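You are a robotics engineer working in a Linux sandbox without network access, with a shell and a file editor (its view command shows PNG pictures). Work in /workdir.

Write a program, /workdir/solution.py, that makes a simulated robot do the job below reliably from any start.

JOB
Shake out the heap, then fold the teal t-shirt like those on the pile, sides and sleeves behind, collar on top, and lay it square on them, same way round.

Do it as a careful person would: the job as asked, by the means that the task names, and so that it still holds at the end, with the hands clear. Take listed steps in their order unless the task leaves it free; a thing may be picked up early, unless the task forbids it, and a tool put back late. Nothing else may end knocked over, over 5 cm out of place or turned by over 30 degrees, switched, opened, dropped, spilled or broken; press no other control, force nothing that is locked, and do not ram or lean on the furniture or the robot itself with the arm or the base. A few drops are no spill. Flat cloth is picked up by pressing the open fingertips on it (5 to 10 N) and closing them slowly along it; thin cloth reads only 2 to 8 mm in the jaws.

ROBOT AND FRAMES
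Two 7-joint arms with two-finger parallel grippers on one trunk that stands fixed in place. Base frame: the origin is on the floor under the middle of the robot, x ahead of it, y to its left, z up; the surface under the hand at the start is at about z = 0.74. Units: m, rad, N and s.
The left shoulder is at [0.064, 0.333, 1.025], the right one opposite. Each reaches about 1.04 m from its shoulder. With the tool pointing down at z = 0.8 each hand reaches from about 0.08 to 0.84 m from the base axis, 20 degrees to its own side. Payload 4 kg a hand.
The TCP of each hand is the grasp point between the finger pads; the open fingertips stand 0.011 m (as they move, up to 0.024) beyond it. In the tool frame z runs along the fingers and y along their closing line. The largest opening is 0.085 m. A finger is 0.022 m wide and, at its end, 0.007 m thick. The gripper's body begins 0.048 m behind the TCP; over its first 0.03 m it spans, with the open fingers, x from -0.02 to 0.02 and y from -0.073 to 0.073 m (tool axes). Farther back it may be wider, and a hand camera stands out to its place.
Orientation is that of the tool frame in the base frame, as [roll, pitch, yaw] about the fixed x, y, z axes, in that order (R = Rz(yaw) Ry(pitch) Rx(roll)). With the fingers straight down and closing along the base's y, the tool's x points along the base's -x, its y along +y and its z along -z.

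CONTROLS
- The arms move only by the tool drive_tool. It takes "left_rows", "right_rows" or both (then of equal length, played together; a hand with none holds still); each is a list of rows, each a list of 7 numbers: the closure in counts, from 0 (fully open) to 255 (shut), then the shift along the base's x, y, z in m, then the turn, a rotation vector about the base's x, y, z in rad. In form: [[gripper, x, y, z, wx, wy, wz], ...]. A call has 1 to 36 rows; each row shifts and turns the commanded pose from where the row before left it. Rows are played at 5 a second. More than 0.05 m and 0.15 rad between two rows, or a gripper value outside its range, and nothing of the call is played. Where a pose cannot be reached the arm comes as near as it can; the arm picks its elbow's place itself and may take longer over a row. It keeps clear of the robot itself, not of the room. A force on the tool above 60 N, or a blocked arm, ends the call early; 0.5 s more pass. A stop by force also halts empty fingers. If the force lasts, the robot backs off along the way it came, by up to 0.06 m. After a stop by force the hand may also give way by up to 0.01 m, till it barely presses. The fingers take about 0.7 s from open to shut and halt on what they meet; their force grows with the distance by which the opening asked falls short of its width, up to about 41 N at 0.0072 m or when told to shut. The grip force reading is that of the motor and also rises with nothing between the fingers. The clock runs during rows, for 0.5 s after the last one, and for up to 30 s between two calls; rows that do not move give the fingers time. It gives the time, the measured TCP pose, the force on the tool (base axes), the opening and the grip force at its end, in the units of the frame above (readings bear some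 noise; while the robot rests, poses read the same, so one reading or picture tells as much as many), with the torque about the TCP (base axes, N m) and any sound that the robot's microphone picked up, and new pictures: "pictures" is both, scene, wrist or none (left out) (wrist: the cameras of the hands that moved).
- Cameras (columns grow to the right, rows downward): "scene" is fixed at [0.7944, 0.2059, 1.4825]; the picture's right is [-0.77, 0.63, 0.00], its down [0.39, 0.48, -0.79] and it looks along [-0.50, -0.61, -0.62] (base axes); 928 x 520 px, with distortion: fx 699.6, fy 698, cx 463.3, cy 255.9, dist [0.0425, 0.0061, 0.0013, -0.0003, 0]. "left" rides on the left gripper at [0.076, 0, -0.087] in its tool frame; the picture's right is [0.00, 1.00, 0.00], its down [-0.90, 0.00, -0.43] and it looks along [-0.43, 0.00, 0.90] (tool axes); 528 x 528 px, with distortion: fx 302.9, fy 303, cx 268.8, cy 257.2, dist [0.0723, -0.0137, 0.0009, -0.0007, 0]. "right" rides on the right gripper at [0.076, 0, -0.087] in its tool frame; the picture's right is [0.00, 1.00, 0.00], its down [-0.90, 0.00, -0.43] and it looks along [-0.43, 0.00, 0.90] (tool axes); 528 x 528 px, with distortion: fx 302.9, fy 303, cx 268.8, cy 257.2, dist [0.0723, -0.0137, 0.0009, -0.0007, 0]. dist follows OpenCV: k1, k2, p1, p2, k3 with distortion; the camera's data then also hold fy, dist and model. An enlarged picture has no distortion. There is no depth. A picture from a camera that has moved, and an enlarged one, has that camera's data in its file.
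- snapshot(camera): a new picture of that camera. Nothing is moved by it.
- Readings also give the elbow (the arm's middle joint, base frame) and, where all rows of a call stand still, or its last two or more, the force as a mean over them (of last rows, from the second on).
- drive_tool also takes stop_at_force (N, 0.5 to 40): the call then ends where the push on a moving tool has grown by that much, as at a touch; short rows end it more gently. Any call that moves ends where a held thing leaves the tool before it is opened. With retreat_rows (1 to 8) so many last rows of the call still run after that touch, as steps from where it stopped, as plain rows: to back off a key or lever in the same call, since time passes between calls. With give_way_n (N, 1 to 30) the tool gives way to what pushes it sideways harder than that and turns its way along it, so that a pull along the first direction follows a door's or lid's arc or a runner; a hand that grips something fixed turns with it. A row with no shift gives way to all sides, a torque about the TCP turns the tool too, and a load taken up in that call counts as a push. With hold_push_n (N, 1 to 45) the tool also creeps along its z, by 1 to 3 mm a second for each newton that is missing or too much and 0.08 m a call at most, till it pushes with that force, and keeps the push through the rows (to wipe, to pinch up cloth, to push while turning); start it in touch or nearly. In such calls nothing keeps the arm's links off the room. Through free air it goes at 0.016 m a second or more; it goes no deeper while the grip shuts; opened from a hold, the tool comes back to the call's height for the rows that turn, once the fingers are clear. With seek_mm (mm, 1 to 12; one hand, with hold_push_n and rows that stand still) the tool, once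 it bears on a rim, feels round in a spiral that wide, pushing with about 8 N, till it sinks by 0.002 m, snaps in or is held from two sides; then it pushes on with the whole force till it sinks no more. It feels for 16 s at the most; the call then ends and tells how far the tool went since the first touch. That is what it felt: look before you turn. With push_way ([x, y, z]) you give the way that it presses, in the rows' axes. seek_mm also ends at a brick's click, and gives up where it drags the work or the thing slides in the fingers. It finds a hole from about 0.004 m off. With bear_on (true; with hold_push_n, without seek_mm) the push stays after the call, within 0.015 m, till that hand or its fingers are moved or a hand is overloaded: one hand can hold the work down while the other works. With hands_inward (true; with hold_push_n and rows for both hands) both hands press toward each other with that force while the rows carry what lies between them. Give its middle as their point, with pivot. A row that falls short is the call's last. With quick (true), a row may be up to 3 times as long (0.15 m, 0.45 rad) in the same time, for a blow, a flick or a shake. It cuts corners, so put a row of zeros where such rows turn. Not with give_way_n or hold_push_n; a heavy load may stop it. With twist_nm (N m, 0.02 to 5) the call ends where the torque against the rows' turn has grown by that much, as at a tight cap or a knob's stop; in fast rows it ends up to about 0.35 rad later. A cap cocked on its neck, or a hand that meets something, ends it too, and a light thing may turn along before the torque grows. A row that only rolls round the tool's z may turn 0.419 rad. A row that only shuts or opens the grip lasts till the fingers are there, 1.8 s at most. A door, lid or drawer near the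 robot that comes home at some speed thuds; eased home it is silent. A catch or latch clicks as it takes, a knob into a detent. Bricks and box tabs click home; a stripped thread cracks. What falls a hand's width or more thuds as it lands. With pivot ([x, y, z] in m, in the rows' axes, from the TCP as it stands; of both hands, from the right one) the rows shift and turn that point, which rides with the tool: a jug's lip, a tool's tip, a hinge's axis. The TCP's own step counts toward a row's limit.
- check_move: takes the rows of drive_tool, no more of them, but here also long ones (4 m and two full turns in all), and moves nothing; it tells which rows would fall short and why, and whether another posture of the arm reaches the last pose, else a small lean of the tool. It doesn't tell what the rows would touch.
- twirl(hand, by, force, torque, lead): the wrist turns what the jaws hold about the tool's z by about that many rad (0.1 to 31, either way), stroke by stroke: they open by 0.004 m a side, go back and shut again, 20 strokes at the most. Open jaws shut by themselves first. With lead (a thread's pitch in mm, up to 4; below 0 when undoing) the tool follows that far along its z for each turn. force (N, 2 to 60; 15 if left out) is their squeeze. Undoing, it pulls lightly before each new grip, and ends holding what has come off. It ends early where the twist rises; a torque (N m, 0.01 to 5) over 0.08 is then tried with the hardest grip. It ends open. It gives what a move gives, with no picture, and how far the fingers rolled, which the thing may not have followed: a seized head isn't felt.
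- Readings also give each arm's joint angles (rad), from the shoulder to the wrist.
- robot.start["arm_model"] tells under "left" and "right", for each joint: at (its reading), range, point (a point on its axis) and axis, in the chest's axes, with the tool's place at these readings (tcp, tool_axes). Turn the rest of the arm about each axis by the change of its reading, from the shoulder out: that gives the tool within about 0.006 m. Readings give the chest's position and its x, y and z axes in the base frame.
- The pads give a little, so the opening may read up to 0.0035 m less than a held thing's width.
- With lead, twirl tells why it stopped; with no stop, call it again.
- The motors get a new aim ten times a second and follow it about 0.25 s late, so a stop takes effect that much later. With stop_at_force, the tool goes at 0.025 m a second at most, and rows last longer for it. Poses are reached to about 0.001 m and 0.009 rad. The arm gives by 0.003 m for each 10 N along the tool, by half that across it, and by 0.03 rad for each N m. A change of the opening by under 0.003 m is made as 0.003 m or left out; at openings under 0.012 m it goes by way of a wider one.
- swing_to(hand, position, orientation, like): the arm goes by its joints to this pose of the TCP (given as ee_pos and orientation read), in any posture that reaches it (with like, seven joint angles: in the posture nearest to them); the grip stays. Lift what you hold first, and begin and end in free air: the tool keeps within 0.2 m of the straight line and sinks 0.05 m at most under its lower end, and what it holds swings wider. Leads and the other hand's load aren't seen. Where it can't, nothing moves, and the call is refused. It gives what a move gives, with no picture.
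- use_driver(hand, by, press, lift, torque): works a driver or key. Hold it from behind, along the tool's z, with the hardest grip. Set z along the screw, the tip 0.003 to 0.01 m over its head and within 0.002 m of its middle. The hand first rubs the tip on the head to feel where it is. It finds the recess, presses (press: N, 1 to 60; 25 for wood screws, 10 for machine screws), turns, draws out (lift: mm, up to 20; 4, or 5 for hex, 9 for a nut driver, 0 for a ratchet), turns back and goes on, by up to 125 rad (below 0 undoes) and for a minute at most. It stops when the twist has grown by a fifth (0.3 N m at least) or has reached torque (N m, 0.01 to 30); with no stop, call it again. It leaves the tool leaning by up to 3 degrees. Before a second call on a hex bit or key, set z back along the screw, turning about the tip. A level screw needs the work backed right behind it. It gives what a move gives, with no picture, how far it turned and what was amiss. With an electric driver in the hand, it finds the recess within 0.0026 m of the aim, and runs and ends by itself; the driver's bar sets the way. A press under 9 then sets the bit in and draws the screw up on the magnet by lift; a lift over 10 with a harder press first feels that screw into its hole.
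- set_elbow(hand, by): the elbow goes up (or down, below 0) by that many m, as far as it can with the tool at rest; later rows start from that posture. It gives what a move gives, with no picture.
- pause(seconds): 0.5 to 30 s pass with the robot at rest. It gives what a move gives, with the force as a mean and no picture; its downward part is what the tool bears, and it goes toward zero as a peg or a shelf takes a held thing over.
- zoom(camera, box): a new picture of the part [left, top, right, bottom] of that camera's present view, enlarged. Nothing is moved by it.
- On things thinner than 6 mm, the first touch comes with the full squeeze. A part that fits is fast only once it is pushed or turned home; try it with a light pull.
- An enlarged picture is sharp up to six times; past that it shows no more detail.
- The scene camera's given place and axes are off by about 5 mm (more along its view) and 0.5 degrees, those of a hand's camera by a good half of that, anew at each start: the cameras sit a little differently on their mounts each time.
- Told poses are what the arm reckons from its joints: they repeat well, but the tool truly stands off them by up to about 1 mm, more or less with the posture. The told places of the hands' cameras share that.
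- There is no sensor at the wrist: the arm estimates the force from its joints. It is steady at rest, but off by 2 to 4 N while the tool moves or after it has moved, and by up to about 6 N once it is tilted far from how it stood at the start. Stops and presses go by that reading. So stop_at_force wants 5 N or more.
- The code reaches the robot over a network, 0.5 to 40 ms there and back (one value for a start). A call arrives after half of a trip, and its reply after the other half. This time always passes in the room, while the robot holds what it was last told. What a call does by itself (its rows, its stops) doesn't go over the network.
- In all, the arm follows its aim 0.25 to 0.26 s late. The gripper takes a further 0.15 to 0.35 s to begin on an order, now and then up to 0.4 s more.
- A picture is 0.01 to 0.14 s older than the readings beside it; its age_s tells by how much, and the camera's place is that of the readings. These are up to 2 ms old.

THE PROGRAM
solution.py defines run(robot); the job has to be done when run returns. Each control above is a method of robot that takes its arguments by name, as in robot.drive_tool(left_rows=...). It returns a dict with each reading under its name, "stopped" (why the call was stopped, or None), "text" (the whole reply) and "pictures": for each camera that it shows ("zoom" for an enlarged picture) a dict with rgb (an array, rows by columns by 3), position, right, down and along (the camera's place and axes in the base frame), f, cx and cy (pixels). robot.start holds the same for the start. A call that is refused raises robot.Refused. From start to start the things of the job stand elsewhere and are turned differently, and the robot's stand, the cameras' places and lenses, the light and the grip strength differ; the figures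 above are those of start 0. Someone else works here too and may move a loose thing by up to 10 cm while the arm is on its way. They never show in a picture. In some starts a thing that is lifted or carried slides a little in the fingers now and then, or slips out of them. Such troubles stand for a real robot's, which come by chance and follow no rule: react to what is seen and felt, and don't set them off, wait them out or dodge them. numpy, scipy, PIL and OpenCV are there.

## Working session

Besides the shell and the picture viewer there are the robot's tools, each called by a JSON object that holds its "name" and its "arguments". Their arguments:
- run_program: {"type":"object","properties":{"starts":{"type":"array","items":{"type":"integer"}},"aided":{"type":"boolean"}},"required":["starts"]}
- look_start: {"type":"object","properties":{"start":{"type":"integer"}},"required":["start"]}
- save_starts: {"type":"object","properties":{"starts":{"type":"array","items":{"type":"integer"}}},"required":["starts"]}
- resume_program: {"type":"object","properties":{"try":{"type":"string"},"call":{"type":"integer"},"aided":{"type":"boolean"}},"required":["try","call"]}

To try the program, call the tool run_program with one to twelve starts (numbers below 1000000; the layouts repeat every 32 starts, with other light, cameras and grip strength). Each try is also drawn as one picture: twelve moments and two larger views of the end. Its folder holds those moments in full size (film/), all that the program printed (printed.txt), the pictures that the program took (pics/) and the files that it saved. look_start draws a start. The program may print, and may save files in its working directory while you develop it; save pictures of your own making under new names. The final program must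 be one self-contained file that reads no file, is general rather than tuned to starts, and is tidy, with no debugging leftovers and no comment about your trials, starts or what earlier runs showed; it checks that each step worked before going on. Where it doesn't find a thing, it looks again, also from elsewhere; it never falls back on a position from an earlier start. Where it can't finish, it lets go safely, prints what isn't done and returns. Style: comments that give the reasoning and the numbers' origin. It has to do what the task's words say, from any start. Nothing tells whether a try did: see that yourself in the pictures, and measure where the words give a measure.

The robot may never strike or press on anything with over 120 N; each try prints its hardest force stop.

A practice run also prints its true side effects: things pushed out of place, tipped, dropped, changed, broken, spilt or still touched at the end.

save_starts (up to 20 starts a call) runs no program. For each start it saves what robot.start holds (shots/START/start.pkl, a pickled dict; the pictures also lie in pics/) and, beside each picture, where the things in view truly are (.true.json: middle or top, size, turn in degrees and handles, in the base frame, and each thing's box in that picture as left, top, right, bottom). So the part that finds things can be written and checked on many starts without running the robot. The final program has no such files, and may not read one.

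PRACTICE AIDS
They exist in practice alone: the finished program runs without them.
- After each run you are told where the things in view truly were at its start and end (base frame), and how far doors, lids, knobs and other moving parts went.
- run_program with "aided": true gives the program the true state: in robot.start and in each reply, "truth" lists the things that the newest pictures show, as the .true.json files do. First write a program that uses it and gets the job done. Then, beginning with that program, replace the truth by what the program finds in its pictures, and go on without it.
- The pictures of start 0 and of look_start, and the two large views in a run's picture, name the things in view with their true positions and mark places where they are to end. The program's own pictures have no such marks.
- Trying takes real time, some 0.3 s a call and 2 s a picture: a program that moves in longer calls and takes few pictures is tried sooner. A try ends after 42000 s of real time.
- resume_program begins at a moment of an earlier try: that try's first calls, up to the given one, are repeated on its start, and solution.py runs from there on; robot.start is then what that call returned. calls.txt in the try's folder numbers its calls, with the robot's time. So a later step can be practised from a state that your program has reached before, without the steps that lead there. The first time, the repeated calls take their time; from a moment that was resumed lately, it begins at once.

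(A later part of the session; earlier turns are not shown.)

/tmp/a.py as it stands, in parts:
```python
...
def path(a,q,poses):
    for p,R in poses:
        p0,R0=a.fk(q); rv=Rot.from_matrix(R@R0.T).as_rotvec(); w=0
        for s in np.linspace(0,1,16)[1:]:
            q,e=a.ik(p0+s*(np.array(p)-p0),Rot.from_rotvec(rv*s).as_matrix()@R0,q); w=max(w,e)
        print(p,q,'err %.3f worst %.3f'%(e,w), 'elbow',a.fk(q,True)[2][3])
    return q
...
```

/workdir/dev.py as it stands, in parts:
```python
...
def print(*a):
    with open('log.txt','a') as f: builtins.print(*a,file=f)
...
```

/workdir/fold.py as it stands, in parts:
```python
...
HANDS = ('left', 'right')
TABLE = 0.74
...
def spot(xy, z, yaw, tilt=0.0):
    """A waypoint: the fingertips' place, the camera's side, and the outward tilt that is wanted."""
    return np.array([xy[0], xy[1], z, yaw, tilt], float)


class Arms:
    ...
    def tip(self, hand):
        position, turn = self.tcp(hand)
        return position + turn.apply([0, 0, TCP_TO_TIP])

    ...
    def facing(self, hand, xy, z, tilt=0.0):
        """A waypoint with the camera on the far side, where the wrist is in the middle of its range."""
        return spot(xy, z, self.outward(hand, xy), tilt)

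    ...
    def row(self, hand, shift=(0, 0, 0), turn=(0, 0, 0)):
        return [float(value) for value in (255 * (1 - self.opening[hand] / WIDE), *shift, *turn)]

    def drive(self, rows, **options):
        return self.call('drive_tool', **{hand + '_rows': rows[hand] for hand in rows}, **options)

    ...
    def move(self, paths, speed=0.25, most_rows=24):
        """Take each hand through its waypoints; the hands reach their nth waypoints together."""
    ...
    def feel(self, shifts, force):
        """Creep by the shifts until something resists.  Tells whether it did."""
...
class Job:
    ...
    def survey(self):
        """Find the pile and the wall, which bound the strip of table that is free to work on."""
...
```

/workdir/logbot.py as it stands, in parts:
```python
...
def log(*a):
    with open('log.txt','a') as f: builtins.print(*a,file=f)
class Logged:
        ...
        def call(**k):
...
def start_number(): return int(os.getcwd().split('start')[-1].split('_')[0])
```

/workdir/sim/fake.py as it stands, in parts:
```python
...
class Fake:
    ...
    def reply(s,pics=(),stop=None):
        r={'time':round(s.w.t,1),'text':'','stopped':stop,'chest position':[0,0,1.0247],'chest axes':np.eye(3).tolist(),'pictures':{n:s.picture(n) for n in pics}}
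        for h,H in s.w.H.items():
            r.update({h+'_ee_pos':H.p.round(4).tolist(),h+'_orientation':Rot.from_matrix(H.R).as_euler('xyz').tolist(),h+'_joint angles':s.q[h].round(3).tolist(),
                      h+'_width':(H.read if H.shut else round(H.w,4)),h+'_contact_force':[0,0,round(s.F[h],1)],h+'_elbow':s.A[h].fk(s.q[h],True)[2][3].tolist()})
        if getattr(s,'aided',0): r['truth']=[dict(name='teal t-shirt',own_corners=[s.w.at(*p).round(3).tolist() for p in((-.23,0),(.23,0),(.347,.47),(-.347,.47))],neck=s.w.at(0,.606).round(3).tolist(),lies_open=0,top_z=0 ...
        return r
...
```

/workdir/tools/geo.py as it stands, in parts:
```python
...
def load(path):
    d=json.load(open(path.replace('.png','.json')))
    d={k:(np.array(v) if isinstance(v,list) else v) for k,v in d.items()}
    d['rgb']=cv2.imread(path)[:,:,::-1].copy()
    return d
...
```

```bash
cd /workdir; cat runs/009_start0/log.txt; for s in 1 2 19; do echo == $s; tail -32 runs/009_start$s/log.txt | cut -c1-260; done; grep -h "^pile" runs/009*/log.txt
```

```text
#1 drive_tool[14] unpark<survey t=4.7 wall=19(+19) stop=None
    l [0.45, 0.1203, 1.1003] w 0.0852 F [-1.5, -1.1, -0.2] q [1.24, 0.5, 1.29, 1.34, -0.48, 1.64, -0.04]
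    r [0.4505, -0.2802, 1.1004] w 0.0852 F [0.2, -2.4, 0.0] q [-0.68, 0.4, -1.2, 1.44, 0.37, 1.55, -0.5]
    T [[0.527, -0.354, 0.742], [0.561, -0.368, 0.741], [0.539, -0.436, 0.77], [0.537, -0.422, 0.744]] [0.69, -0.398, 0.819] 0.13 0.881
#2 swing_to[0] unpark<survey t=8.6 wall=32(+13) stop=None
    l [0.4943, 0.2023, 1.2719] w 0.0852 F [-1.3, -1.0, -1.9] q [0.34, 0.21, 0.08, 0.92, -0.03, 1.75, -0.26]
    r [0.4506, -0.28, 1.1002] w 0.0852 F [0.2, -1.3, -1.3] q [-0.68, 0.4, -1.2, 1.44, 0.37, 1.55, -0.5]
    T [[0.527, -0.354, 0.742], [0.561, -0.368, 0.741], [0.539, -0.436, 0.77], [0.537, -0.422, 0.744]] [0.69, -0.398, 0.819] 0.13 0.881
#3 swing_to[0] unpark<survey t=12.2 wall=45(+13) stop=None
    l [0.4944, 0.2021, 1.2714] w 0.0852 F [-1.3, -1.2, -2.2] q [0.34, 0.21, 0.08, 0.92, -0.03, 1.75, -0.26]
    r [0.524, -0.251, 1.2715] w 0.0852 F [0.9, -0.3, -1.3] q [0.14, 0.26, -0.03, 0.84, 0.01, 1.77, -0.18]
    T [[0.527, -0.354, 0.742], [0.561, -0.368, 0.741], [0.539, -0.436, 0.77], [0.537, -0.422, 0.744]] [0.69, -0.398, 0.819] 0.13 0.881
#4 snapshot[0] photo<take_photos<survey t=None wall=47(+2) stop=None
    T [[0.527, -0.354, 0.742], [0.561, -0.368, 0.741], [0.539, -0.436, 0.77], [0.537, -0.422, 0.744]] [0.69, -0.398, 0.819] 0.13 0.881
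#5 snapshot[0] photo<take_photos<survey t=None wall=49(+2) stop=None
    T [[0.527, -0.354, 0.742], [0.561, -0.368, 0.741], [0.539, -0.436, 0.77], [0.537, -0.422, 0.744]] [0.69, -0.398, 0.819] 0.13 0.881
pile [  0.375   0.126 -11.101] wall -0.5825 right -0.5744866291140388 near 0.30538561486131754
#6 drive_tool[2] move<look t=13.6 wall=57(+7) stop=None
    l [0.4948, 0.1275, 1.2709] w 0.0852 F [-1.2, -1.2, -0.2] q [0.46, 0.29, 0.04, 0.82, -0.02, 1.78, -0.42]
    r [0.5242, -0.2754, 1.271] w 0.0852 F [0.2, -0.9, -0.5] q [0.1, 0.25, -0.02, 0.87, 0.0, 1.76, -0.12]
    T [[0.527, -0.354, 0.742], [0.561, -0.368, 0.741], [0.539, -0.436, 0.77], [0.537, -0.422, 0.744]] [0.69, -0.398, 0.819] 0.13 0.881
#7 snapshot[0] photo<take_photos<look t=None wall=59(+3) stop=None
    T [[0.527, -0.354, 0.742], [0.561, -0.368, 0.741], [0.539, -0.436, 0.77], [0.537, -0.422, 0.744]] [0.69, -0.398, 0.819] 0.13 0.881
#8 snapshot[0] photo<take_photos<look t=None wall=62(+3) stop=None
    T [[0.527, -0.354, 0.742], [0.561, -0.368, 0.741], [0.539, -0.436, 0.77], [0.537, -0.422, 0.744]] [0.69, -0.398, 0.819] 0.13 0.881
pile [  0.377   0.132 -12.413]
#9 drive_tool[8] move<pinch t=16.0 wall=74(+12) stop=None
    l [0.3356, -0.1191, 0.7881] w 0.0303 F [-1.4, 0.1, 0.0] q [0.98, 0.8, -0.06, 1.54, 0.06, 0.8, -1.07]
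    r [0.7974, -0.1187, 0.7897] w 0.03 F [1.8, -0.9, 1.5] q [0.26, 1.21, -0.05, 0.63, 0.06, 1.07, -0.01]
    T [[0.527, -0.354, 0.742], [0.561, -0.368, 0.741], [0.539, -0.436, 0.77], [0.537, -0.422, 0.744]] [0.69, -0.398, 0.819] 0.13 0.881
#10 drive_tool[1] feel<pinch t=17.8 wall=82(+8) stop=stopped in row 1 (right hand): the force on the tool changed by as much as was asked; the commanded pose now lies on the row's line, as far along as the tool got
    l [0.3352, -0.118, 0.7638] w 0.0303 F [-0.6, 0.5, 2.0] q [0.99, 0.84, -0.05, 1.56, 0.06, 0.74, -1.07]
    r [0.7957, -0.1195, 0.7655] w 0.03 F [-0.6, -0.2, 0.8] q [0.26, 1.23, -0.05, 0.65, 0.06, 1.03, -0.01]
    T [[0.527, -0.354, 0.742], [0.561, -0.368, 0.741], [0.539, -0.436, 0.77], [0.537, -0.422, 0.744]] [0.69, -0.398, 0.819] 0.13 0.881
#11 drive_tool[4] pinch t=28.7 wall=127(+45) stop=None
    l [0.3359, -0.1185, 0.7641] w 0.0003 F [-2.3, 1.5, 7.7] q [0.98, 0.84, -0.05, 1.55, 0.06, 0.74, -1.07]
    r [0.7977, -0.1195, 0.7659] w 0.0 F [0.0, -1.8, 6.5] q [0.26, 1.24, -0.05, 0.64, 0.05, 1.03, -0.01]
    T [[0.527, -0.354, 0.742], [0.561, -0.368, 0.741], [0.539, -0.436, 0.77], [0.537, -0.422, 0.744]] [0.69, -0.398, 0.819] 0.13 0.881
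setback no cloth in the left and right hand
#12 drive_tool[6] move t=30.5 wall=135(+8) stop=None
    l [0.3356, -0.1179, 1.0119] w 0.0003 F [-0.8, -2.0, -0.1] q [0.98, 0.55, -0.07, 1.23, 0.04, 1.37, -1.04]
    r [0.7917, -0.1204, 1.0078] w 0.0 F [-0.5, -0.9, -2.2] q [0.26, 0.9, -0.06, 0.66, 0.05, 1.19, -0.01]
    T [[0.527, -0.354, 0.742], [0.561, -0.368, 0.741], [0.539, -0.436, 0.77], [0.537, -0.422, 0.744]] [0.69, -0.398, 0.819] 0.13 0.881
#13 drive_tool[7] move<follow t=32.0 wall=143(+8) stop=None
    l [0.3523, -0.1717, 0.9909] w 0.0003 F [-1.7, -0.5, 0.5] q [0.99, 0.7, -0.11, 1.03, 0.07, 1.42, -0.86]
    r [0.6574, -0.2465, 0.9851] w 0.0 F [1.6, -0.4, 0.5] q [0.12, 0.76, -0.03, 0.92, 0.02, 1.45, -0.33]
    T [[0.527, -0.354, 0.742], [0.561, -0.368, 0.741], [0.539, -0.436, 0.77], [0.537, -0.422, 0.744]] [0.69, -0.398, 0.819] 0.13 0.881
#14 drive_tool[14] move<follow t=36.5 wall=161(+18) stop=None
    l [0.268, 0.0875, 1.332] w 0.0003 F [-3.3, -1.0, -0.6] q [0.66, -0.04, -0.17, 0.99, -0.02, 1.92, -0.62]
    r [0.4596, 0.0325, 1.3291] w 0.0 F [0.3, -1.1, -1.8] q [0.7, 0.33, -0.08, 0.64, 0.04, 1.69, -0.96]
    T [[0.527, -0.354, 0.742], [0.561, -0.368, 0.741], [0.539, -0.436, 0.77], [0.537, -0.422, 0.744]] [0.69, -0.398, 0.819] 0.13 0.881
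#15 drive_tool[8] move<follow t=39.3 wall=173(+12) stop=None
    l [0.3153, 0.2855, 1.0924] w 0.0003 F [-0.5, -0.7, -0.7] q [0.36, -0.13, 0.17, 1.83, 0.02, 1.45, 0.02]
    r [0.5057, 0.2357, 1.0894] w 0.0 F [0.3, -1.8, 1.3] q [0.88, 0.77, -0.07, 0.65, 0.05, 1.33, -1.14]
    T [[0.527, -0.354, 0.742], [0.561, -0.368, 0.741], [0.539, -0.436, 0.77], [0.537, -0.422, 0.744]] [0.69, -0.398, 0.819] 0.13 0.881
#16 drive_tool[9] move<follow t=42.5 wall=186(+13) stop=None
    l [0.2567, 0.0188, 0.8325] w 0.0003 F [-1.2, -0.2, 0.4] q [0.89, 0.48, -0.16, 2.07, 0.14, 0.61, -0.93]
    r [0.451, -0.0226, 0.8339] w 0.0 F [-0.1, -1.4, 0.5] q [0.62, 0.68, -0.07, 1.63, 0.06, 0.84, -0.93]
    T [[0.527, -0.354, 0.742], [0.561, -0.368, 0.741], [0.539, -0.436, 0.77], [0.537, -0.422, 0.744]] [0.69, -0.398, 0.819] 0.13 0.881
#17 drive_tool[1] grip<release t=44.5 wall=193(+7) stop=None
    l [0.2566, 0.0191, 0.833] w 0.0357 F [-1.2, 0.7, 0.5] q [0.89, 0.47, -0.16, 2.07, 0.14, 0.61, -0.93]
    r [0.4506, -0.0236, 0.8339] w 0.0348 F [0.1, -1.0, -1.1] q [0.62, 0.68, -0.07, 1.63, 0.06, 0.83, -0.93]
    T [[0.527, -0.354, 0.742], [0.561, -0.368, 0.741], [0.539, -0.436, 0.77], [0.537, -0.422, 0.744]] [0.69, -0.398, 0.819] 0.13 0.881
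#18 drive_tool[2] move<release t=45.5 wall=197(+4) stop=None
    l [0.256, 0.0179, 0.9327] w 0.0357 F [-1.7, 0.6, -0.5] q [0.84, 0.29, -0.21, 1.92, 0.07, 0.93, -0.85]
    r [0.4524, -0.0256, 0.9334] w 0.0348 F [0.3, -0.1, -0.6] q [0.61, 0.54, -0.07, 1.5, 0.04, 1.1, -0.91]
    T [[0.527, -0.354, 0.742], [0.561, -0.368, 0.741], [0.539, -0.436, 0.77], [0.537, -0.422, 0.744]] [0.69, -0.398, 0.819] 0.13 0.881
#19 drive_tool[7] move<look t=48.2 wall=207(+9) stop=None
    l [0.495, 0.1342, 1.2714] w 0.0852 F [-2.3, -0.4, -0.8] q [0.41, 0.28, -0.02, 0.82, 0.01, 1.78, -0.42]
    r [0.5248, -0.2745, 1.2704] w 0.0852 F [0.3, -2.0, 0.8] q [0.1, 0.26, -0.03, 0.86, 0.01, 1.77, -0.12]
    T [[0.527, -0.354, 0.742], [0.561, -0.368, 0.741], [0.539, -0.436, 0.77], [0.537, -0.422, 0.744]] [0.69, -0.398, 0.819] 0.13 0.881
#20 snapshot[0] photo<take_photos<look t=None wall=208(+2) stop=None
    T [[0.527, -0.354, 0.742], [0.561, -0.368, 0.741], [0.539, -0.436, 0.77], [0.537, -0.422, 0.744]] [0.69, -0.398, 0.819] 0.13 0.881
#21 snapshot[0] photo<take_photos<look t=None wall=210(+2) stop=None
    T [[0.527, -0.354, 0.742], [0.561, -0.368, 0.741], [0.539, -0.436, 0.77], [0.537, -0.422, 0.744]] [0.69, -0.398, 0.819] 0.13 0.881
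pile [  0.377   0.132 -12.322]
== 1
    r [0.7937, -0.1983, 0.924] w 0.0 F [-0.6, -1.7, 0.1] q [0.16, 1.0, -0.04, 0.66, 0.02, 1.23, 0.0]
    T [[0.504, -0.505, 0.742], [0.541, -0.509, 0.741], [0.539, -0.58, 0.77], [0.533, -0.567, 0.744]] [0.674, -0.501, 0.818] 0.13 0.881
#13 drive_tool[7] move<follow t=31.1 wall=110(+5) stop=None
    l [0.3376, -0.1975, 0.9215] w 0.0 F [-0.4, -0.7, 1.2] q [1.08, 0.78, -0.02, 1.09, 0.02, 1.27, -1.09]
    r [0.7599, -0.2314, 1.0099] w 0.0 F [-0.2, -0.8, 3.1] q [0.13, 0.87, -0.02, 0.65, 0.02, 1.39, -0.06]
    T [[0.504, -0.505, 0.742], [0.541, -0.509, 0.741], [0.539, -0.58, 0.77], [0.533, -0.567, 0.744]] [0.674, -0.501, 0.818] 0.13 0.881
#14 drive_tool move<follow REFUSED row 1 steps farther than a row can; nothing moved
#15 pause[0] move<follow t=32.2 wall=116(+4) stop=None
    l [0.3375, -0.1977, 0.9215] w 0.0 F [-0.2, -0.7, 0.1] q [1.08, 0.78, -0.02, 1.09, 0.02, 1.27, -1.09]
    r [0.7593, -0.2308, 1.0066] w 0.0 F [-0.5, -0.1, 1.1] q [0.13, 0.88, -0.02, 0.64, 0.02, 1.4, -0.06]
    T [[0.504, -0.505, 0.742], [0.541, -0.509, 0.741], [0.539, -0.58, 0.77], [0.533, -0.567, 0.744]] [0.674, -0.501, 0.818] 0.13 0.881
#16 drive_tool move<follow REFUSED row 1 steps farther than a row can; nothing moved
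#17 pause[0] move<follow t=33.3 wall=121(+4) stop=None
    l [0.3375, -0.1977, 0.9215] w 0.0 F [-0.1, -0.6, 0.1] q [1.08, 0.78, -0.02, 1.09, 0.02, 1.27, -1.09]
    r [0.7593, -0.2308, 1.0065] w 0.0 F [-0.5, -0.1, 1.2] q [0.13, 0.88, -0.02, 0.64, 0.02, 1.4, -0.06]
    T [[0.504, -0.505, 0.742], [0.541, -0.509, 0.741], [0.539, -0.58, 0.77], [0.533, -0.567, 0.744]] [0.674, -0.501, 0.818] 0.13 0.881
#18 drive_tool move<follow REFUSED row 1 steps farther than a row can; nothing moved
#19 pause[0] move<follow t=34.3 wall=126(+3) stop=None
    l [0.3375, -0.1977, 0.9216] w 0.0 F [-0.1, -0.6, 0.1] q [1.08, 0.78, -0.02, 1.09, 0.02, 1.27, -1.09]
    r [0.7593, -0.2307, 1.0066] w 0.0 F [-0.4, -0.1, 1.1] q [0.13, 0.88, -0.02, 0.64, 0.02, 1.4, -0.06]
    T [[0.504, -0.505, 0.742], [0.541, -0.509, 0.741], [0.539, -0.58, 0.77], [0.533, -0.567, 0.744]] [0.674, -0.501, 0.818] 0.13 0.881
Traceback (most recent call last):
  File "solution.py", line 21, in run
    follow([(pose+[.05,0,0],-.02,TABLE+.33),(between,-.07,top+hang+.03),(pile,-.07,top+hang+.03)])
    ~~~~~~^^^^^^^^^^^^^^^^^^^^^^^^^^^^^^^^^^^^^^^^^^^^^^^^^^^^^^^^^^^^^^^^^^^^^^^^^^^^^^^^^^^^^^^^
  File "solution.py", line 18, in follow
    def follow(frames): A.move({h:[spot(placed(f,(x,y)),z,f[2]) for f,y,z in frames] for h,x in holds.items()})
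                        ~~~~~~^^^^^^^^^^^^^^^^^^^^^^^^^^^^^^^^^^^^^^^^^^^^^^^^^^^^^^^^^^^^^^^^^^^^^^^^^^^^^^^^^
  File "/workdir/fold.py", line 372, in move
    raise Setback(stopped)
fold.Setback: refused: row 1 steps farther than a row can; nothing moved

== 2
#7 snapshot[0] photo<take_photos<look t=None wall=66(+2) stop=None
    T [[0.546, -0.282, 0.742], [0.572, -0.308, 0.741], [0.524, -0.361, 0.77], [0.529, -0.348, 0.744]] [0.678, -0.389, 0.819] 0.12 0.881
#8 snapshot[0] photo<take_photos<look t=None wall=68(+2) stop=None
    T [[0.546, -0.282, 0.742], [0.572, -0.308, 0.741], [0.524, -0.361, 0.77], [0.529, -0.348, 0.744]] [0.678, -0.389, 0.819] 0.12 0.881
pile [ 0.42   0.151 10.094]
#9 drive_tool[8] move<pinch t=19.6 wall=79(+11) stop=None
    l [0.38, -0.0989, 0.7871] w 0.0851 F [-0.3, 0.3, -0.3] q [0.88, 0.82, -0.07, 1.52, 0.07, 0.8, -0.98]
    r [0.7948, -0.1007, 0.7866] w 0.0851 F [1.0, 0.9, -0.1] q [0.28, 1.2, -0.09, 0.68, 0.1, 1.01, -0.04]
    T [[0.546, -0.282, 0.742], [0.572, -0.308, 0.741], [0.524, -0.361, 0.77], [0.529, -0.348, 0.744]] [0.678, -0.389, 0.819] 0.12 0.881
#10 drive_tool[1] feel<pinch t=22.0 wall=89(+9) stop=stopped in row 1 (left hand): the force on the tool changed by as much as was asked; the commanded pose now lies on the row's line, as far along as the tool got
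    l [0.3809, -0.0986, 0.751] w 0.0851 F [-1.0, 2.6, 0.8] q [0.89, 0.88, -0.06, 1.53, 0.07, 0.73, -0.98]
    r [0.7957, -0.1007, 0.7536] w 0.0851 F [1.9, -0.2, 0.3] q [0.28, 1.23, -0.08, 0.7, 0.1, 0.94, -0.04]
    T [[0.546, -0.282, 0.742], [0.572, -0.308, 0.741], [0.524, -0.361, 0.77], [0.529, -0.348, 0.744]] [0.678, -0.389, 0.819] 0.12 0.881
#11 drive_tool[10] pinch t=23.9 wall=99(+10) stop=stopped in row 3 (right hand): the held thing left the tool; the commanded pose is now the measured one
    l [0.3813, -0.0992, 0.756] w 0.0714 F [0.2, -1.0, 1.8] q [0.89, 0.87, -0.06, 1.52, 0.07, 0.75, -0.98]
    r [0.7965, -0.1, 0.7577] w 0.0752 F [1.4, -0.5, -1.0] q [0.28, 1.23, -0.09, 0.7, 0.09, 0.96, -0.03]
    T [[0.546, -0.282, 0.742], [0.572, -0.308, 0.741], [0.524, -0.361, 0.77], [0.529, -0.348, 0.744]] [0.678, -0.389, 0.819] 0.12 0.881
#12 drive_tool[6] move t=26.4 wall=110(+11) stop=None
    l [0.3819, -0.0987, 1.0044] w 0.0 F [-0.1, -0.3, 1.1] q [0.88, 0.58, -0.08, 1.2, 0.04, 1.37, -0.95]
    r [0.794, -0.1009, 1.007] w 0.0 F [0.2, 0.2, -0.6] q [0.27, 0.9, -0.09, 0.66, 0.09, 1.16, -0.04]
    T [[0.546, -0.282, 0.742], [0.572, -0.308, 0.741], [0.524, -0.361, 0.77], [0.529, -0.348, 0.744]] [0.678, -0.389, 0.819] 0.12 0.881
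Traceback (most recent call last):
  File "solution.py", line 15, in run
    A.move({h:[A.at[h]+[0,0,.25,0,0]] for h in HANDS})
    ~~~~~~^^^^^^^^^^^^^^^^^^^^^^^^^^^^^^^^^^^^^^^^^^^^
  File "/workdir/fold.py", line 370, in move
    self.check_hold()
    ~~~~~~~~~~~~~~~^^
  File "/workdir/fold.py", line 335, in check_hold
    raise Setback('no cloth in the %s hand' % ' and '.join(sorted(lost)))
fold.Setback: no cloth in the left and right hand

== 19
#7 snapshot[0] photo<take_photos<look t=None wall=58(+1) stop=None
    T [[0.452, -0.255, 0.742], [0.488, -0.264, 0.741], [0.477, -0.334, 0.77], [0.473, -0.321, 0.744]] [0.621, -0.274, 0.818] 0.12 0.881
#8 snapshot[0] photo<take_photos<look t=None wall=59(+1) stop=None
    T [[0.452, -0.255, 0.742], [0.488, -0.264, 0.741], [0.477, -0.334, 0.77], [0.473, -0.321, 0.744]] [0.621, -0.274, 0.818] 0.12 0.881
pile [ 0.383  0.234 -7.297]
#9 drive_tool[8] move<pinch t=21.0 wall=70(+10) stop=None
    l [0.3429, -0.0163, 0.7876] w 0.0504 F [-1.4, -0.6, -0.1] q [0.81, 0.68, -0.1, 1.85, 0.1, 0.61, -0.97]
    r [0.7936, -0.0185, 0.7878] w 0.0504 F [1.0, 0.1, -0.1] q [0.37, 1.22, -0.12, 0.65, 0.14, 0.94, -0.06]
    T [[0.452, -0.255, 0.742], [0.488, -0.264, 0.741], [0.477, -0.334, 0.77], [0.473, -0.321, 0.744]] [0.621, -0.274, 0.818] 0.12 0.881
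#10 drive_tool[1] feel<pinch t=23.0 wall=77(+7) stop=stopped in row 1 (left hand): the force on the tool changed by as much as was asked; the commanded pose now lies on the row's line, as far along as the tool got
    l [0.3423, -0.0163, 0.7614] w 0.0504 F [0.3, -0.9, 1.5] q [0.82, 0.73, -0.09, 1.86, 0.1, 0.55, -0.97]
    r [0.7941, -0.0184, 0.7629] w 0.0504 F [-1.0, 1.6, 0.7] q [0.37, 1.25, -0.12, 0.66, 0.14, 0.9, -0.06]
    T [[0.452, -0.255, 0.742], [0.488, -0.264, 0.741], [0.477, -0.334, 0.77], [0.473, -0.321, 0.744]] [0.621, -0.274, 0.818] 0.12 0.881
#11 drive_tool[6] pinch t=25.0 wall=85(+8) stop=stopped in row 4 (left hand): the held thing left the tool; the commanded pose is now the measured one
    l [0.3435, -0.0164, 0.7642] w 0.0304 F [0.2, -0.3, -1.2] q [0.83, 0.73, -0.08, 1.85, 0.1, 0.56, -0.98]
    r [0.7951, -0.0167, 0.7659] w 0.03 F [1.0, 1.1, 1.1] q [0.37, 1.25, -0.11, 0.66, 0.14, 0.9, -0.06]
    T [[0.452, -0.255, 0.742], [0.488, -0.264, 0.741], [0.477, -0.334, 0.77], [0.473, -0.321, 0.744]] [0.621, -0.274, 0.818] 0.12 0.881
#12 drive_tool[6] move t=27.6 wall=94(+9) stop=None
    l [0.3434, -0.0162, 1.0135] w 0.0 F [-0.5, -0.3, 0.1] q [0.8, 0.36, -0.12, 1.52, 0.04, 1.26, -0.92]
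    r [0.7924, -0.0181, 1.011] w 0.0 F [0.2, 0.8, 0.4] q [0.36, 0.91, -0.13, 0.68, 0.12, 1.04, -0.05]
    T [[0.452, -0.255, 0.742], [0.488, -0.264, 0.741], [0.477, -0.334, 0.77], [0.473, -0.321, 0.744]] [0.621, -0.274, 0.818] 0.12 0.881
Traceback (most recent call last):
  File "solution.py", line 15, in run
    A.move({h:[A.at[h]+[0,0,.25,0,0]] for h in HANDS})
    ~~~~~~^^^^^^^^^^^^^^^^^^^^^^^^^^^^^^^^^^^^^^^^^^^^
  File "/workdir/fold.py", line 370, in move
    self.check_hold()
    ~~~~~~~~~~~~~~~^^
  File "/workdir/fold.py", line 335, in check_hold
    raise Setback('no cloth in the %s hand' % ' and '.join(sorted(lost)))
fold.Setback: no cloth in the left and right hand

pile [  0.375   0.126 -11.101] wall -0.5825 right -0.5744866291140388 near 0.30538561486131754
pile [  0.377   0.132 -12.413]
pile [  0.377   0.132 -12.322]
pile [0.377 0.048 0.957] wall -0.69 right -0.6524134322947504 near 0.306547941375775
pile [ 0.376  0.053 -0.571]
pile [ 0.477  0.3   -0.969] wall -0.4875 right -0.4002630680927775 near 0.40675186035319655
pile [ 0.478  0.305 -2.413]
pile [ 0.411  0.163 -5.697] wall -0.5349999999999999 right -0.5349999999999999 near 0.34143711436912494
pile [ 0.411  0.166 -6.474]
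pile [ 0.411  0.165 -6.298]
pile [ 0.422  0.19  -6.318] wall -0.4925 right -0.4925 near 0.35231420441185185
pile [ 0.423  0.193 -7.504]
pile [ 0.423  0.193 -7.441]
pile [ 0.383  0.235 -8.014] wall -0.4825 right -0.4645361239392295 near 0.31281947782247954
pile [ 0.383  0.234 -7.297]
pile [ 0.42   0.148 11.249] wall -0.5375 right -0.5375 near 0.3503457004148051
pile [ 0.42   0.151 10.094]
pile [0.37  0.264 2.096] wall -0.495 right -0.4361590501296417 near 0.3004546317136463
pile [0.371 0.264 2.446]
pile [ 0.432  0.223 -0.451] wall -0.4875 right -0.4770265474224331 near 0.36247588781089013
pile [0.433 0.221 0.322]
pile [ 0.375  0.31  -7.862] wall -0.49 right -0.3899644769211109 near 0.3051761333610363
pile [ 0.373  0.307 -6.17 ]
pile [0.405 0.203 0.254] wall -0.5725 right -0.49651778923153544 near 0.33514503416532565
pile [0.405 0.203 0.36 ]
pile [0.364 0.336 3.117] wall -0.49999999999999994 right -0.3642235720856389 near 0.3
pile [0.364 0.336 3.962]
pile [0.364 0.335 4.325]
```

```bash
cd /workdir; for s in 0 1 2 5 9 10 12 16 19 23 29 31; do echo == $s; grep -v "^    T" runs/009_start$s/log.txt | grep -A3 -E "^#(10|11|12) " | grep -v "^--" | sed -e 's/ q \[.*//' | cut -c1-200 | head -13; done
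```

```text
== 0
#10 drive_tool[1] feel<pinch t=17.8 wall=82(+8) stop=stopped in row 1 (right hand): the force on the tool changed by as much as was asked; the commanded pose now lies on the row's line, as far along a
    l [0.3352, -0.118, 0.7638] w 0.0303 F [-0.6, 0.5, 2.0]
    r [0.7957, -0.1195, 0.7655] w 0.03 F [-0.6, -0.2, 0.8]
#11 drive_tool[4] pinch t=28.7 wall=127(+45) stop=None
    l [0.3359, -0.1185, 0.7641] w 0.0003 F [-2.3, 1.5, 7.7]
    r [0.7977, -0.1195, 0.7659] w 0.0 F [0.0, -1.8, 6.5]
setback no cloth in the left and right hand
#12 drive_tool[6] move t=30.5 wall=135(+8) stop=None
    l [0.3356, -0.1179, 1.0119] w 0.0003 F [-0.8, -2.0, -0.1]
    r [0.7917, -0.1204, 1.0078] w 0.0 F [-0.5, -0.9, -2.2]
#13 drive_tool[7] move<follow t=32.0 wall=143(+8) stop=None
== 1
#10 drive_tool[1] feel<pinch t=20.4 wall=69(+8) stop=stopped in row 1 (right hand): the force on the tool changed by as much as was asked; the commanded pose now lies on the row's line, as far along a
    l [0.3375, -0.1968, 0.761] w 0.0504 F [-1.1, -0.2, 3.7]
    r [0.7944, -0.1983, 0.7615] w 0.0504 F [0.4, -2.0, 1.4]
#11 drive_tool[6] pinch t=28.1 wall=96(+27) stop=None
    l [0.3381, -0.1967, 0.764] w 0.0 F [-0.7, 1.0, 7.1]
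    r [0.797, -0.1983, 0.7645] w 0.0 F [0.5, -1.8, 7.9]
setback no cloth in the left and right hand
#12 drive_tool[6] move t=30.2 wall=105(+9) stop=None
    l [0.3374, -0.197, 0.9175] w 0.0 F [-0.5, -0.1, 0.8]
    r [0.7937, -0.1983, 0.924] w 0.0 F [-0.6, -1.7, 0.1]
#13 drive_tool[7] move<follow t=31.1 wall=110(+5) stop=None
== 2
#10 drive_tool[1] feel<pinch t=22.0 wall=89(+9) stop=stopped in row 1 (left hand): the force on the tool changed by as much as was asked; the commanded pose now lies on the row's line, as far along as
    l [0.3809, -0.0986, 0.751] w 0.0851 F [-1.0, 2.6, 0.8]
    r [0.7957, -0.1007, 0.7536] w 0.0851 F [1.9, -0.2, 0.3]
#11 drive_tool[10] pinch t=23.9 wall=99(+10) stop=stopped in row 3 (right hand): the held thing left the tool; the commanded pose is now the measured one
    l [0.3813, -0.0992, 0.756] w 0.0714 F [0.2, -1.0, 1.8]
    r [0.7965, -0.1, 0.7577] w 0.0752 F [1.4, -0.5, -1.0]
#12 drive_tool[6] move t=26.4 wall=110(+11) stop=None
    l [0.3819, -0.0987, 1.0044] w 0.0 F [-0.1, -0.3, 1.1]
    r [0.794, -0.1009, 1.007] w 0.0 F [0.2, 0.2, -0.6]
Traceback (most recent call last):
== 5
#10 drive_tool[1] feel<pinch t=18.6 wall=76(+10) stop=stopped in row 1 (right hand): the force on the tool changed by as much as was asked; the commanded pose now lies on the row's line, as far along 
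    l [0.3651, -0.0464, 0.7512] w 0.0852 F [0.2, -0.4, 0.7]
    r [0.7946, -0.0498, 0.7536] w 0.0852 F [0.4, 0.0, 2.5]
#11 drive_tool[10] pinch t=23.5 wall=96(+20) stop=stopped in row 8 (left hand): the held thing left the tool; the commanded pose is now the measured one
    l [0.3659, -0.0472, 0.764] w 0.0248 F [-0.7, 2.0, 0.1]
    r [0.7968, -0.0519, 0.7663] w 0.0228 F [2.1, 0.8, 1.0]
#12 drive_tool[6] move t=25.2 wall=106(+9) stop=None
    l [0.3664, -0.047, 1.0145] w 0.0 F [0.4, -0.5, -0.9]
    r [0.7939, -0.0531, 1.0142] w 0.0 F [0.0, 0.7, 0.8]
Traceback (most recent call last):
== 9
#10 drive_tool[1] feel<pinch t=22.3 wall=95(+9) stop=stopped in row 1 (right hand): the force on the tool changed by as much as was asked; the commanded pose now lies on the row's line, as far along a
    l [0.3296, 0.0857, 0.7653] w 0.0299 F [0.3, 2.2, 0.7]
    r [0.792, 0.081, 0.7664] w 0.0304 F [1.7, -0.9, 2.4]
#11 drive_tool[4] pinch t=24.6 wall=106(+11) stop=None
    l [0.3307, 0.0849, 0.7637] w 0.0 F [3.3, 2.4, 5.7]
    r [0.7941, 0.0788, 0.7668] w 0.0 F [1.8, -2.0, 7.1]
setback no cloth in the left and right hand
#12 drive_tool[6] move t=27.2 wall=119(+13) stop=None
    l [0.3304, 0.0849, 1.0123] w 0.0 F [1.2, 0.6, 0.5]
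    r [0.7893, 0.0806, 1.009] w 0.0 F [2.1, -1.5, 2.3]
#13 drive_tool[7] move<follow t=29.4 wall=130(+11) stop=None
== 10
#10 drive_tool[1] feel<pinch t=20.2 wall=70(+8) stop=stopped in row 1 (right hand): the force on the tool changed by as much as was asked; the commanded pose now lies on the row's line, as far along a
    l [0.4366, 0.0541, 0.7665] w 0.0504 F [0.8, -0.6, 1.5]
    r [0.7911, 0.0495, 0.764] w 0.0504 F [0.0, -0.8, 2.0]
#11 drive_tool[6] pinch t=32.1 wall=109(+39) stop=stopped in row 5 (left hand): the held thing left the tool; the commanded pose is now the measured one
    l [0.4385, 0.0537, 0.7646] w 0.0195 F [2.2, -1.1, 0.3]
    r [0.7915, 0.0511, 0.7669] w 0.0203 F [0.6, -1.4, 1.1]
#12 drive_tool[6] move t=34.7 wall=119(+10) stop=None
    l [0.4384, 0.0534, 1.0144] w 0.0 F [-0.4, -1.1, 1.5]
    r [0.7902, 0.051, 1.0179] w 0.0 F [1.7, 0.1, 0.5]
Traceback (most recent call last):
== 12
#10 drive_tool[1] feel<pinch t=22.0 wall=91(+8) stop=stopped in row 1 (right hand): the force on the tool changed by as much as was asked; the commanded pose now lies on the row's line, as far along a
    l [0.3721, -0.0849, 0.7636] w 0.03 F [0.3, 0.3, 0.3]
    r [0.7941, -0.0863, 0.7661] w 0.0304 F [-0.8, -0.4, 0.6]
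#11 drive_tool[4] pinch t=24.3 wall=103(+11) stop=None
    l [0.3734, -0.0852, 0.7639] w 0.0 F [0.4, 1.3, 6.7]
    r [0.7956, -0.0855, 0.7665] w 0.0 F [0.4, -0.5, 7.2]
setback no cloth in the left and right hand
#12 drive_tool[6] move t=26.2 wall=113(+10) stop=None
    l [0.3716, -0.0841, 1.0105] w 0.0 F [0.5, 1.1, -0.8]
    r [0.7914, -0.0866, 1.009] w 0.0 F [0.4, -0.3, 0.2]
#13 drive_tool[7] move<follow t=30.4 wall=132(+19) stop=None
== 16
#10 drive_tool[1] feel<pinch t=22.1 wall=75(+6) stop=stopped in row 1 (right hand): the force on the tool changed by as much as was asked; the commanded pose now lies on the row's line, as far along a
    l [0.3826, -0.0571, 0.7637] w 0.0504 F [-2.0, 0.3, 1.0]
    r [0.7939, -0.0603, 0.764] w 0.0504 F [-0.9, 0.2, 0.3]
#11 drive_tool[6] pinch t=25.6 wall=89(+14) stop=None
    l [0.3834, -0.0578, 0.7637] w 0.0 F [0.2, 1.1, 6.6]
    r [0.7963, -0.0618, 0.7666] w 0.0 F [0.4, -2.4, 6.6]
setback no cloth in the left and right hand
#12 drive_tool[6] move t=27.6 wall=98(+9) stop=None
    l [0.3823, -0.0567, 1.0108] w 0.0 F [-2.0, 1.2, 1.2]
    r [0.7913, -0.0615, 1.0096] w 0.0 F [-0.7, -0.5, -0.6]
#13 drive_tool[6] move<follow t=29.5 wall=107(+9) stop=None
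== 19
#10 drive_tool[1] feel<pinch t=23.0 wall=77(+7) stop=stopped in row 1 (left hand): the force on the tool changed by as much as was asked; the commanded pose now lies on the row's line, as far along as
    l [0.3423, -0.0163, 0.7614] w 0.0504 F [0.3, -0.9, 1.5]
    r [0.7941, -0.0184, 0.7629] w 0.0504 F [-1.0, 1.6, 0.7]
#11 drive_tool[6] pinch t=25.0 wall=85(+8) stop=stopped in row 4 (left hand): the held thing left the tool; the commanded pose is now the measured one
    l [0.3435, -0.0164, 0.7642] w 0.0304 F [0.2, -0.3, -1.2]
    r [0.7951, -0.0167, 0.7659] w 0.03 F [1.0, 1.1, 1.1]
#12 drive_tool[6] move t=27.6 wall=94(+9) stop=None
    l [0.3434, -0.0162, 1.0135] w 0.0 F [-0.5, -0.3, 0.1]
    r [0.7924, -0.0181, 1.011] w 0.0 F [0.2, 0.8, 0.4]
Traceback (most recent call last):
== 23
#10 drive_tool[1] feel<pinch t=23.0 wall=101(+11) stop=stopped in row 1 (right hand): the force on the tool changed by as much as was asked; the commanded pose now lies on the row's line, as far along
    l [0.3321, 0.0142, 0.7526] w 0.0851 F [-1.3, -0.1, -0.2]
    r [0.7931, 0.0101, 0.7544] w 0.0851 F [-0.4, -0.7, 0.3]
#11 drive_tool[10] pinch t=24.7 wall=109(+8) stop=stopped in row 3 (right hand): the held thing left the tool; the commanded pose is now the measured one
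    l [0.3327, 0.0139, 0.7561] w 0.0718 F [-1.3, -0.1, 0.5]
    r [0.7951, 0.0095, 0.758] w 0.0751 F [0.2, -0.9, 0.3]
#12 drive_tool[6] move t=27.2 wall=119(+10) stop=None
    l [0.3324, 0.0133, 1.0028] w 0.0 F [-0.5, 0.4, -0.6]
    r [0.7919, 0.0084, 1.0066] w 0.0 F [-1.2, -1.1, -0.8]
Traceback (most recent call last):
== 29
#10 drive_tool[1] feel<pinch t=17.8 wall=63(+7) stop=stopped in row 1 (right hand): the force on the tool changed by as much as was asked; the commanded pose now lies on the row's line, as far along a
    l [0.3928, -0.0302, 0.7537] w 0.0851 F [-0.9, -0.2, -0.6]
    r [0.7943, -0.0312, 0.7539] w 0.0851 F [-1.4, 0.7, 0.6]
#11 drive_tool[10] pinch t=19.6 wall=71(+8) stop=stopped in row 3 (right hand): the held thing left the tool; the commanded pose is now the measured one
    l [0.3936, -0.0299, 0.756] w 0.071 F [-0.9, 0.1, 1.1]
    r [0.7953, -0.0303, 0.7576] w 0.0755 F [-2.1, 0.5, 0.1]
#12 drive_tool[6] move t=21.9 wall=79(+8) stop=None
    l [0.394, -0.0302, 1.0057] w 0.0 F [-0.4, -0.4, -1.1]
    r [0.7931, -0.032, 1.0072] w 0.0 F [-2.3, 2.5, 0.3]
Traceback (most recent call last):
== 31
#10 drive_tool[1] feel<pinch t=22.0 wall=71(+6) stop=stopped in row 1 (right hand): the force on the tool changed by as much as was asked; the commanded pose now lies on the row's line, as far along a
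    l [0.335, 0.0566, 0.7619] w 0.0505 F [-0.4, 1.0, -0.4]
    r [0.7918, 0.052, 0.7634] w 0.0505 F [0.1, 0.4, 2.0]
#11 drive_tool[6] pinch t=24.3 wall=81(+10) stop=stopped in row 4 (left hand): the held thing left the tool; the commanded pose is now the measured one
    l [0.3354, 0.056, 0.7635] w 0.0305 F [-1.0, 0.8, -0.9]
    r [0.7932, 0.053, 0.7664] w 0.0205 F [-1.1, 0.8, 3.1]
#12 drive_tool[6] move t=26.7 wall=91(+10) stop=None
    l [0.3357, 0.0564, 1.0136] w 0.0 F [-0.9, -1.0, -1.6]
    r [0.7907, 0.0518, 1.0137] w 0.0 F [0.0, 1.1, 1.1]
Traceback (most recent call last):
```

```bash
cd /workdir; python - <<'EOF'
import pickle,numpy as np
L=pickle.load(open('runs/009_start1/log.pkl','rb'))
for i in (10,11,12):
    n,k,r,w=L[i]; print(i+1,n,{a:(np.round(b,4).tolist() if 'rows' in a else b) for a,b in k.items()}); print(r['text'][:1800]); print('-----')
L=pickle.load(open('runs/009_start0/log.pkl','rb'))
print(L[10][2]['text'])
EOF
cat runs/009_start1/calls.txt | cut -c1-200
```

```text
11 drive_tool {'left_rows': [[105.0, 0.0, 0.0, 0.0, 0.0, 0.0, 0.0], [105.0, 0.0, 0.0, 0.0, 0.0, 0.0, 0.0], [135.0, 0.0, 0.0, 0.0001, 0.0, 0.0, 0.0], [165.0, 0.0, 0.0, 0.0001, 0.0, 0.0, 0.0], [195.0, 0.0, 0.0, 0.0001, 0.0, 0.0, 0.0], [255.0, 0.0, 0.0, 0.0, 0.0, 0.0, 0.0]], 'right_rows': [[105.0, 0.0, 0.0, 0.0, 0.0, 0.0, 0.0], [105.0, 0.0, 0.0, 0.0, 0.0, 0.0, 0.0], [135.0, 0.0, 0.0, 0.0001, 0.0, 0.0, 0.0], [165.0, 0.0, 0.0, 0.0001, 0.0, 0.0, 0.0], [195.0, 0.0, 0.0, 0.0001, 0.0, 0.0, 0.0], [255.0, 0.0, 0.0, 0.0, 0.0, 0.0, 0.0]], 'hold_push_n': 7, 'push_way': [0, 0, -1], 'pictures': 'scene'}
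time: 28.1
left_ee_pos: [0.3381, -0.1967, 0.764]
left_orientation: [-3.141, -0.002, 0.002]
left_contact_force: [-0.7, 1.0, 7.1]
left_moment: [0.02, -0.09, -0.1]
left_width: 0.0
left_gripper_force: 34.2
left_joint angles: [1.061, 0.967, -0.044, 1.257, 0.047, 0.918, -1.117]
left_elbow: [0.2329, 0.03, 1.2638]
right_ee_pos: [0.797, -0.1983, 0.7645]
right_orientation: [3.14, -0.181, 0.183]
right_contact_force: [0.5, -1.8, 7.9]
right_moment: [0.12, 0.08, 0.04]
right_width: 0.0
right_gripper_force: 32.3
right_joint angles: [0.168, 1.22, -0.028, 0.677, 0.031, 1.063, -0.005]
right_elbow: [0.451, -0.2691, 1.1688]
left joints allow a turn about the tool's z of: [4.712, -2.618]
right joints allow a turn about the tool's z of: [2.967, -3.316]
chest position: [-0.0002, 0.0001, 1.0249]
chest axes: [[1.0, 0.0, 0.0002], [0.0, 1.0, -0.0001], [-0.0002, 0.0001, 1.0]]
-----
12 drive_tool {'left_rows': [[255.0, 0.0, 0.0, 0.0417, -0.0006, 0.002, -0.002], [255.0, 0.0, 0.0, 0.0417, 0.0, 0.0, 0.0], [255.0, 0.0, 0.0, 0.0417, 0.0, 0.0, 0.0], [255.0, 0.0, 0.0, 0.0417, 0.0, 0.0, 0.0], [255.0, 0.0, 0.0, 0.0417, 0.0, 0.0, 0.0], [255.0, 0.0, 0.0, 0.0417, 0.0, 0.0, 0.0]], 'right_rows': [[255.0, -0.0, -0.0, 0.0417, 0.0017, -0.002, 0.0021], [255.0, -0.0005, -0.0001, 0.0416, 0.004, -0.0215, 0.0], [255.0, -0.0006, -0.0001, 0.0415, 0.0048, -0.0257, 0.0], [255.0, -0.0006, -0.0001, 0.0415, 0.0056, -0.03, -0.0], [255.0, -0.0009, -0.0002, 0.0414, 0.008, -0.0429, 0.0], [255.0, -0.0009, -0.0002, 0.0414, 0.008, -0.0429, 0.0]], 'quick': False, 'pictures': 'scene'}
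time: 30.2
left_ee_pos: [0.3374, -0.197, 0.9175]
left_orientation: [-3.141, -0.002, 0.002]
left_contact_force: [-0.5, -0.1, 0.8]
left_moment: [-0.14, -0.02, 0.03]
left_width: 0.0
left_gripper_force: 33.3
left_joint angles: [1.077, 0.782, -0.017, 1.101, 0.014, 1.258, -1.096]
left_elbow: [0.205, 0.0719, 1.3241]
left hand out of reach, approached as far as the arm can: row 4 (row 4: the arm would meet the other arm; short by 0.009 m and 0.0 rad)
right_ee_pos: [0.7937, -0.1983, 0.924]
right_orientation: [-3.133, -0.255, 0.182]
right_contact_force: [-0.6, -1.7, 0.1]
right_moment: [0.19, -0.05, -0.06]
right_width: 0.0
right_gripper_force: 31.8
right_joint angles: [0.161, 1.002, -0.037, 0.658, 0.024, 1.227, 0.0]
right_elbow: [0.4111, -0.2781, 1.2507]
left joints allow a turn about the tool's z of: [0.349, -2.269]
right joints allow a turn about the tool's z of: [0.0, -3.316]
chest position: [0.0, 0.0, 1.0249]
chest axes: [[1.0, 0.0, 0.0], [0.0, 1.0, 0.0], [0.0, 0.0, 1.0]]
-----
13 drive_tool {'left_rows': [[255.0, 0.0061, -0.0174, 0.0891, -0.0005, 0.002, -0.0768], [255.0, 0.0053, -0.0177, -0.0074, 0.0, 0.0, -0.0748], [255.0, 0.005, -0.0171, -0.0074, -0.0268, -0.0146, -0.0748], [255.0, 0.0049, -0.0168, -0.0075, -0.0375, -0.0226, -0.0747], [255.0, 0.0049, -0.0168, -0.0075, -0.0362, -0.0252, -0.0745], [255.0, 0.0049, -0.0168, -0.0076, -0.035, -0.0279, -0.0741], [255.0, 0.0049, -0.0168, -0.0076, -0.0376, -0.0325, -0.0736]], 'right_rows': [[255.0, -0.0337, -0.0319, 0.0827, 0.0024, 0.0292, -0.0985], [255.0, -0.0334, -0.0314, -0.0071, -0.0055, 0.1225, -0.1003], [255.0, -0.0338, -0.0316, -0.0074, -0.0062, 0.1046, -0.1011], [255.0, -0.036, -0.0318, -0.0076, 0.0, 0.0, -0.1012], [255.0, -0.036, -0.0318, -0.0076, 0.0, -0.0, -0.1012], [255.0, -0.036, -0.0318, -0.0076, -0.0, 0.0, -0.1012], [255.0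, -0.036, -0.0318, -0.0076, 0.0, -0.0, -0.1012]], 'quick': True, 'pictures': 'scene'}
time: 31.1
left_ee_pos: [0.3376, -0.1975, 0.9215]
left_orientation: [3.141, -0.002, -0.007]
left_contact_force: [-0.4, -0.7, 1.2]
left_moment: [0.14, 0.03, 0.03]
left_width: 0.0
left_gripper_force: 33.6
left_joint angles: [1.075, 0.78, -0.021, 1.091, 0.016, 1.271, -1.087]
left_elbow: [0.2059, 0.0719, 1.324]
left hand out of reach, approached as far as the arm can: row 1 (row 1: the arm would meet the other arm; short by 0.087 m and 0.07 rad)
right_ee_pos: [0.7599, -0.2314, 1.0099]
right_orientation: [-3.129, -0.23, 0.078]
right_contact_force: [-0.2, -0.8, 3.1]
right_moment: [0.14, 0.02, -0.04]
right_width: 0.0
right_gripper_force: 32.3
right_joint angles: [0.134, 0.873, -0.017, 0.648, 0.016, 1.391, -0.063]
right_elbow: [0.3799, -0.2922, 1.2951]
left joints allow a turn about the tool's z of: [4.712, -2.269]
right joints allow a turn about the tool's z of: [1.047, -3.316]
chest position: [-0.0002, 0.0, 1.0249]
chest axes: [[1.0, -0.0001, 0.0001], [0.0001, 1.0, 0.0], [-0.0001, 0.0, 1.0]]
-----
time: 28.7
left_ee_pos: [0.3359, -0.1185, 0.7641]
left_orientation: [-3.14, 0.0, 0.001]
left_contact_force: [-2.3, 1.5, 7.7]
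left_moment: [-0.08, -0.39, 0.16]
left_width: 0.0003
left_gripper_force: 0.0
left_joint angles: [0.984, 0.845, -0.054, 1.553, 0.061, 0.745, -1.066]
left_elbow: [0.239, 0.071, 1.304]
right_ee_pos: [0.7977, -0.1195, 0.7659]
right_orientation: [3.141, -0.229, 0.284]
right_contact_force: [0.0, -1.8, 6.5]
right_moment: [0.05, 0.12, 0.0]
right_width: 0.0
right_gripper_force: 30.3
right_joint angles: [0.262, 1.239, -0.052, 0.641, 0.054, 1.033, -0.01]
right_elbow: [0.446, -0.2319, 1.1621]
left joints allow a turn about the tool's z of: [4.887, -2.793]
right joints allow a turn about the tool's z of: [3.316, -3.316]
chest position: [-0.0003, 0.0001, 1.0247]
chest axes: [[1.0, 0.0, 0.0003], [0.0, 1.0, -0.0001], [-0.0003, 0.0001, 1.0]]
1 5.4 s drive_tool
2 9.2 s swing_to
3 12.8 s swing_to
4 12.9 s snapshot
5 13.0 s snapshot
6 15.1 s drive_tool
7 15.1 s snapshot
8 15.2 s snapshot
9 18.3 s drive_tool
10 20.4 s drive_tool
11 28.1 s drive_tool
12 30.2 s drive_tool
13 31.1 s drive_tool
14 32.2 s pause
15 33.3 s pause
16 34.3 s pause
```

```bash
cd /workdir
cat > solution.py <<'EOF'
import sys; sys.path.insert(0,'/workdir')
import numpy as np, traceback
import fold, logbot
from fold import *
from logbot import log
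fold.print=log
def run(robot):
    R=logbot.Logged(robot,900,False); J=Job(R); A=J.arms; n=logbot.start_number()
    try:
        J.survey()
        y=J.pile[1]-0.25
        T={'right':spot((J.near+.03,y),TABLE,0),'left':A.facing('left',(0.76,y+.03),TABLE)}
        A.move({h:[p+[0,0,.2,0,0]] for h,p in T.items()})
        V=['both1','single','nopushway','still+plain','pos','pos85','both85']
        for v in V[n%7:]+V[:n%7]:
            log('VARIANT',v); w=.085 if '85' in v else .05
            A.opening.update(dict.fromkeys(HANDS,w))
            A.move({h:[p+[0,0,.03,0,0],p+[0,0,.015,0,0]] for h,p in T.items()})
            A.feel(dict.fromkeys(T,(0,0,-.04)),6)
            still={h:[A.row(h)] for h in HANDS}
            A.opening.update(dict.fromkeys(HANDS,0)); shut={h:[A.row(h)] for h in HANDS}
            if v in('both1','both85'): A.drive(shut,hold_push_n=7,push_way=[0,0,-1])
            if v=='single':
                for h in HANDS: A.drive({h:shut[h]},hold_push_n=7)
            if v=='nopushway': A.drive(shut,hold_push_n=7)
            if v=='still+plain': A.drive(still,hold_push_n=7,push_way=[0,0,-1]); A.drive(shut)
            if v.startswith('pos'):
                A.opening.update(dict.fromkeys(HANDS,w))
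                A.drive({h:[A.row(h,(0,0,-.002)),A.row(h),A.row(h)] for h in HANDS})
                rows={h:[] for h in HANDS}; adv=lambda w:np.sqrt(1-(w/.0965)**2)*.025
                last=w
                for x in list(np.arange(w-.01,.014,-.01))+[0]:
                    A.opening.update(dict.fromkeys(HANDS,x))
                    for h in HANDS: rows[h].append(A.row(h,(0,0,1e-4+adv(x)-adv(last))))
                    last=x
                A.drive({h:rows[h]+[A.row(h)]*2 for h in HANDS})
            for h in HANDS: A.at[h]=np.append(A.tip(h),A.at[h][3:])
    except (Exception,logbot.Abort): log(traceback.format_exc()); print('failed')
EOF
```

```text
(no output)
```

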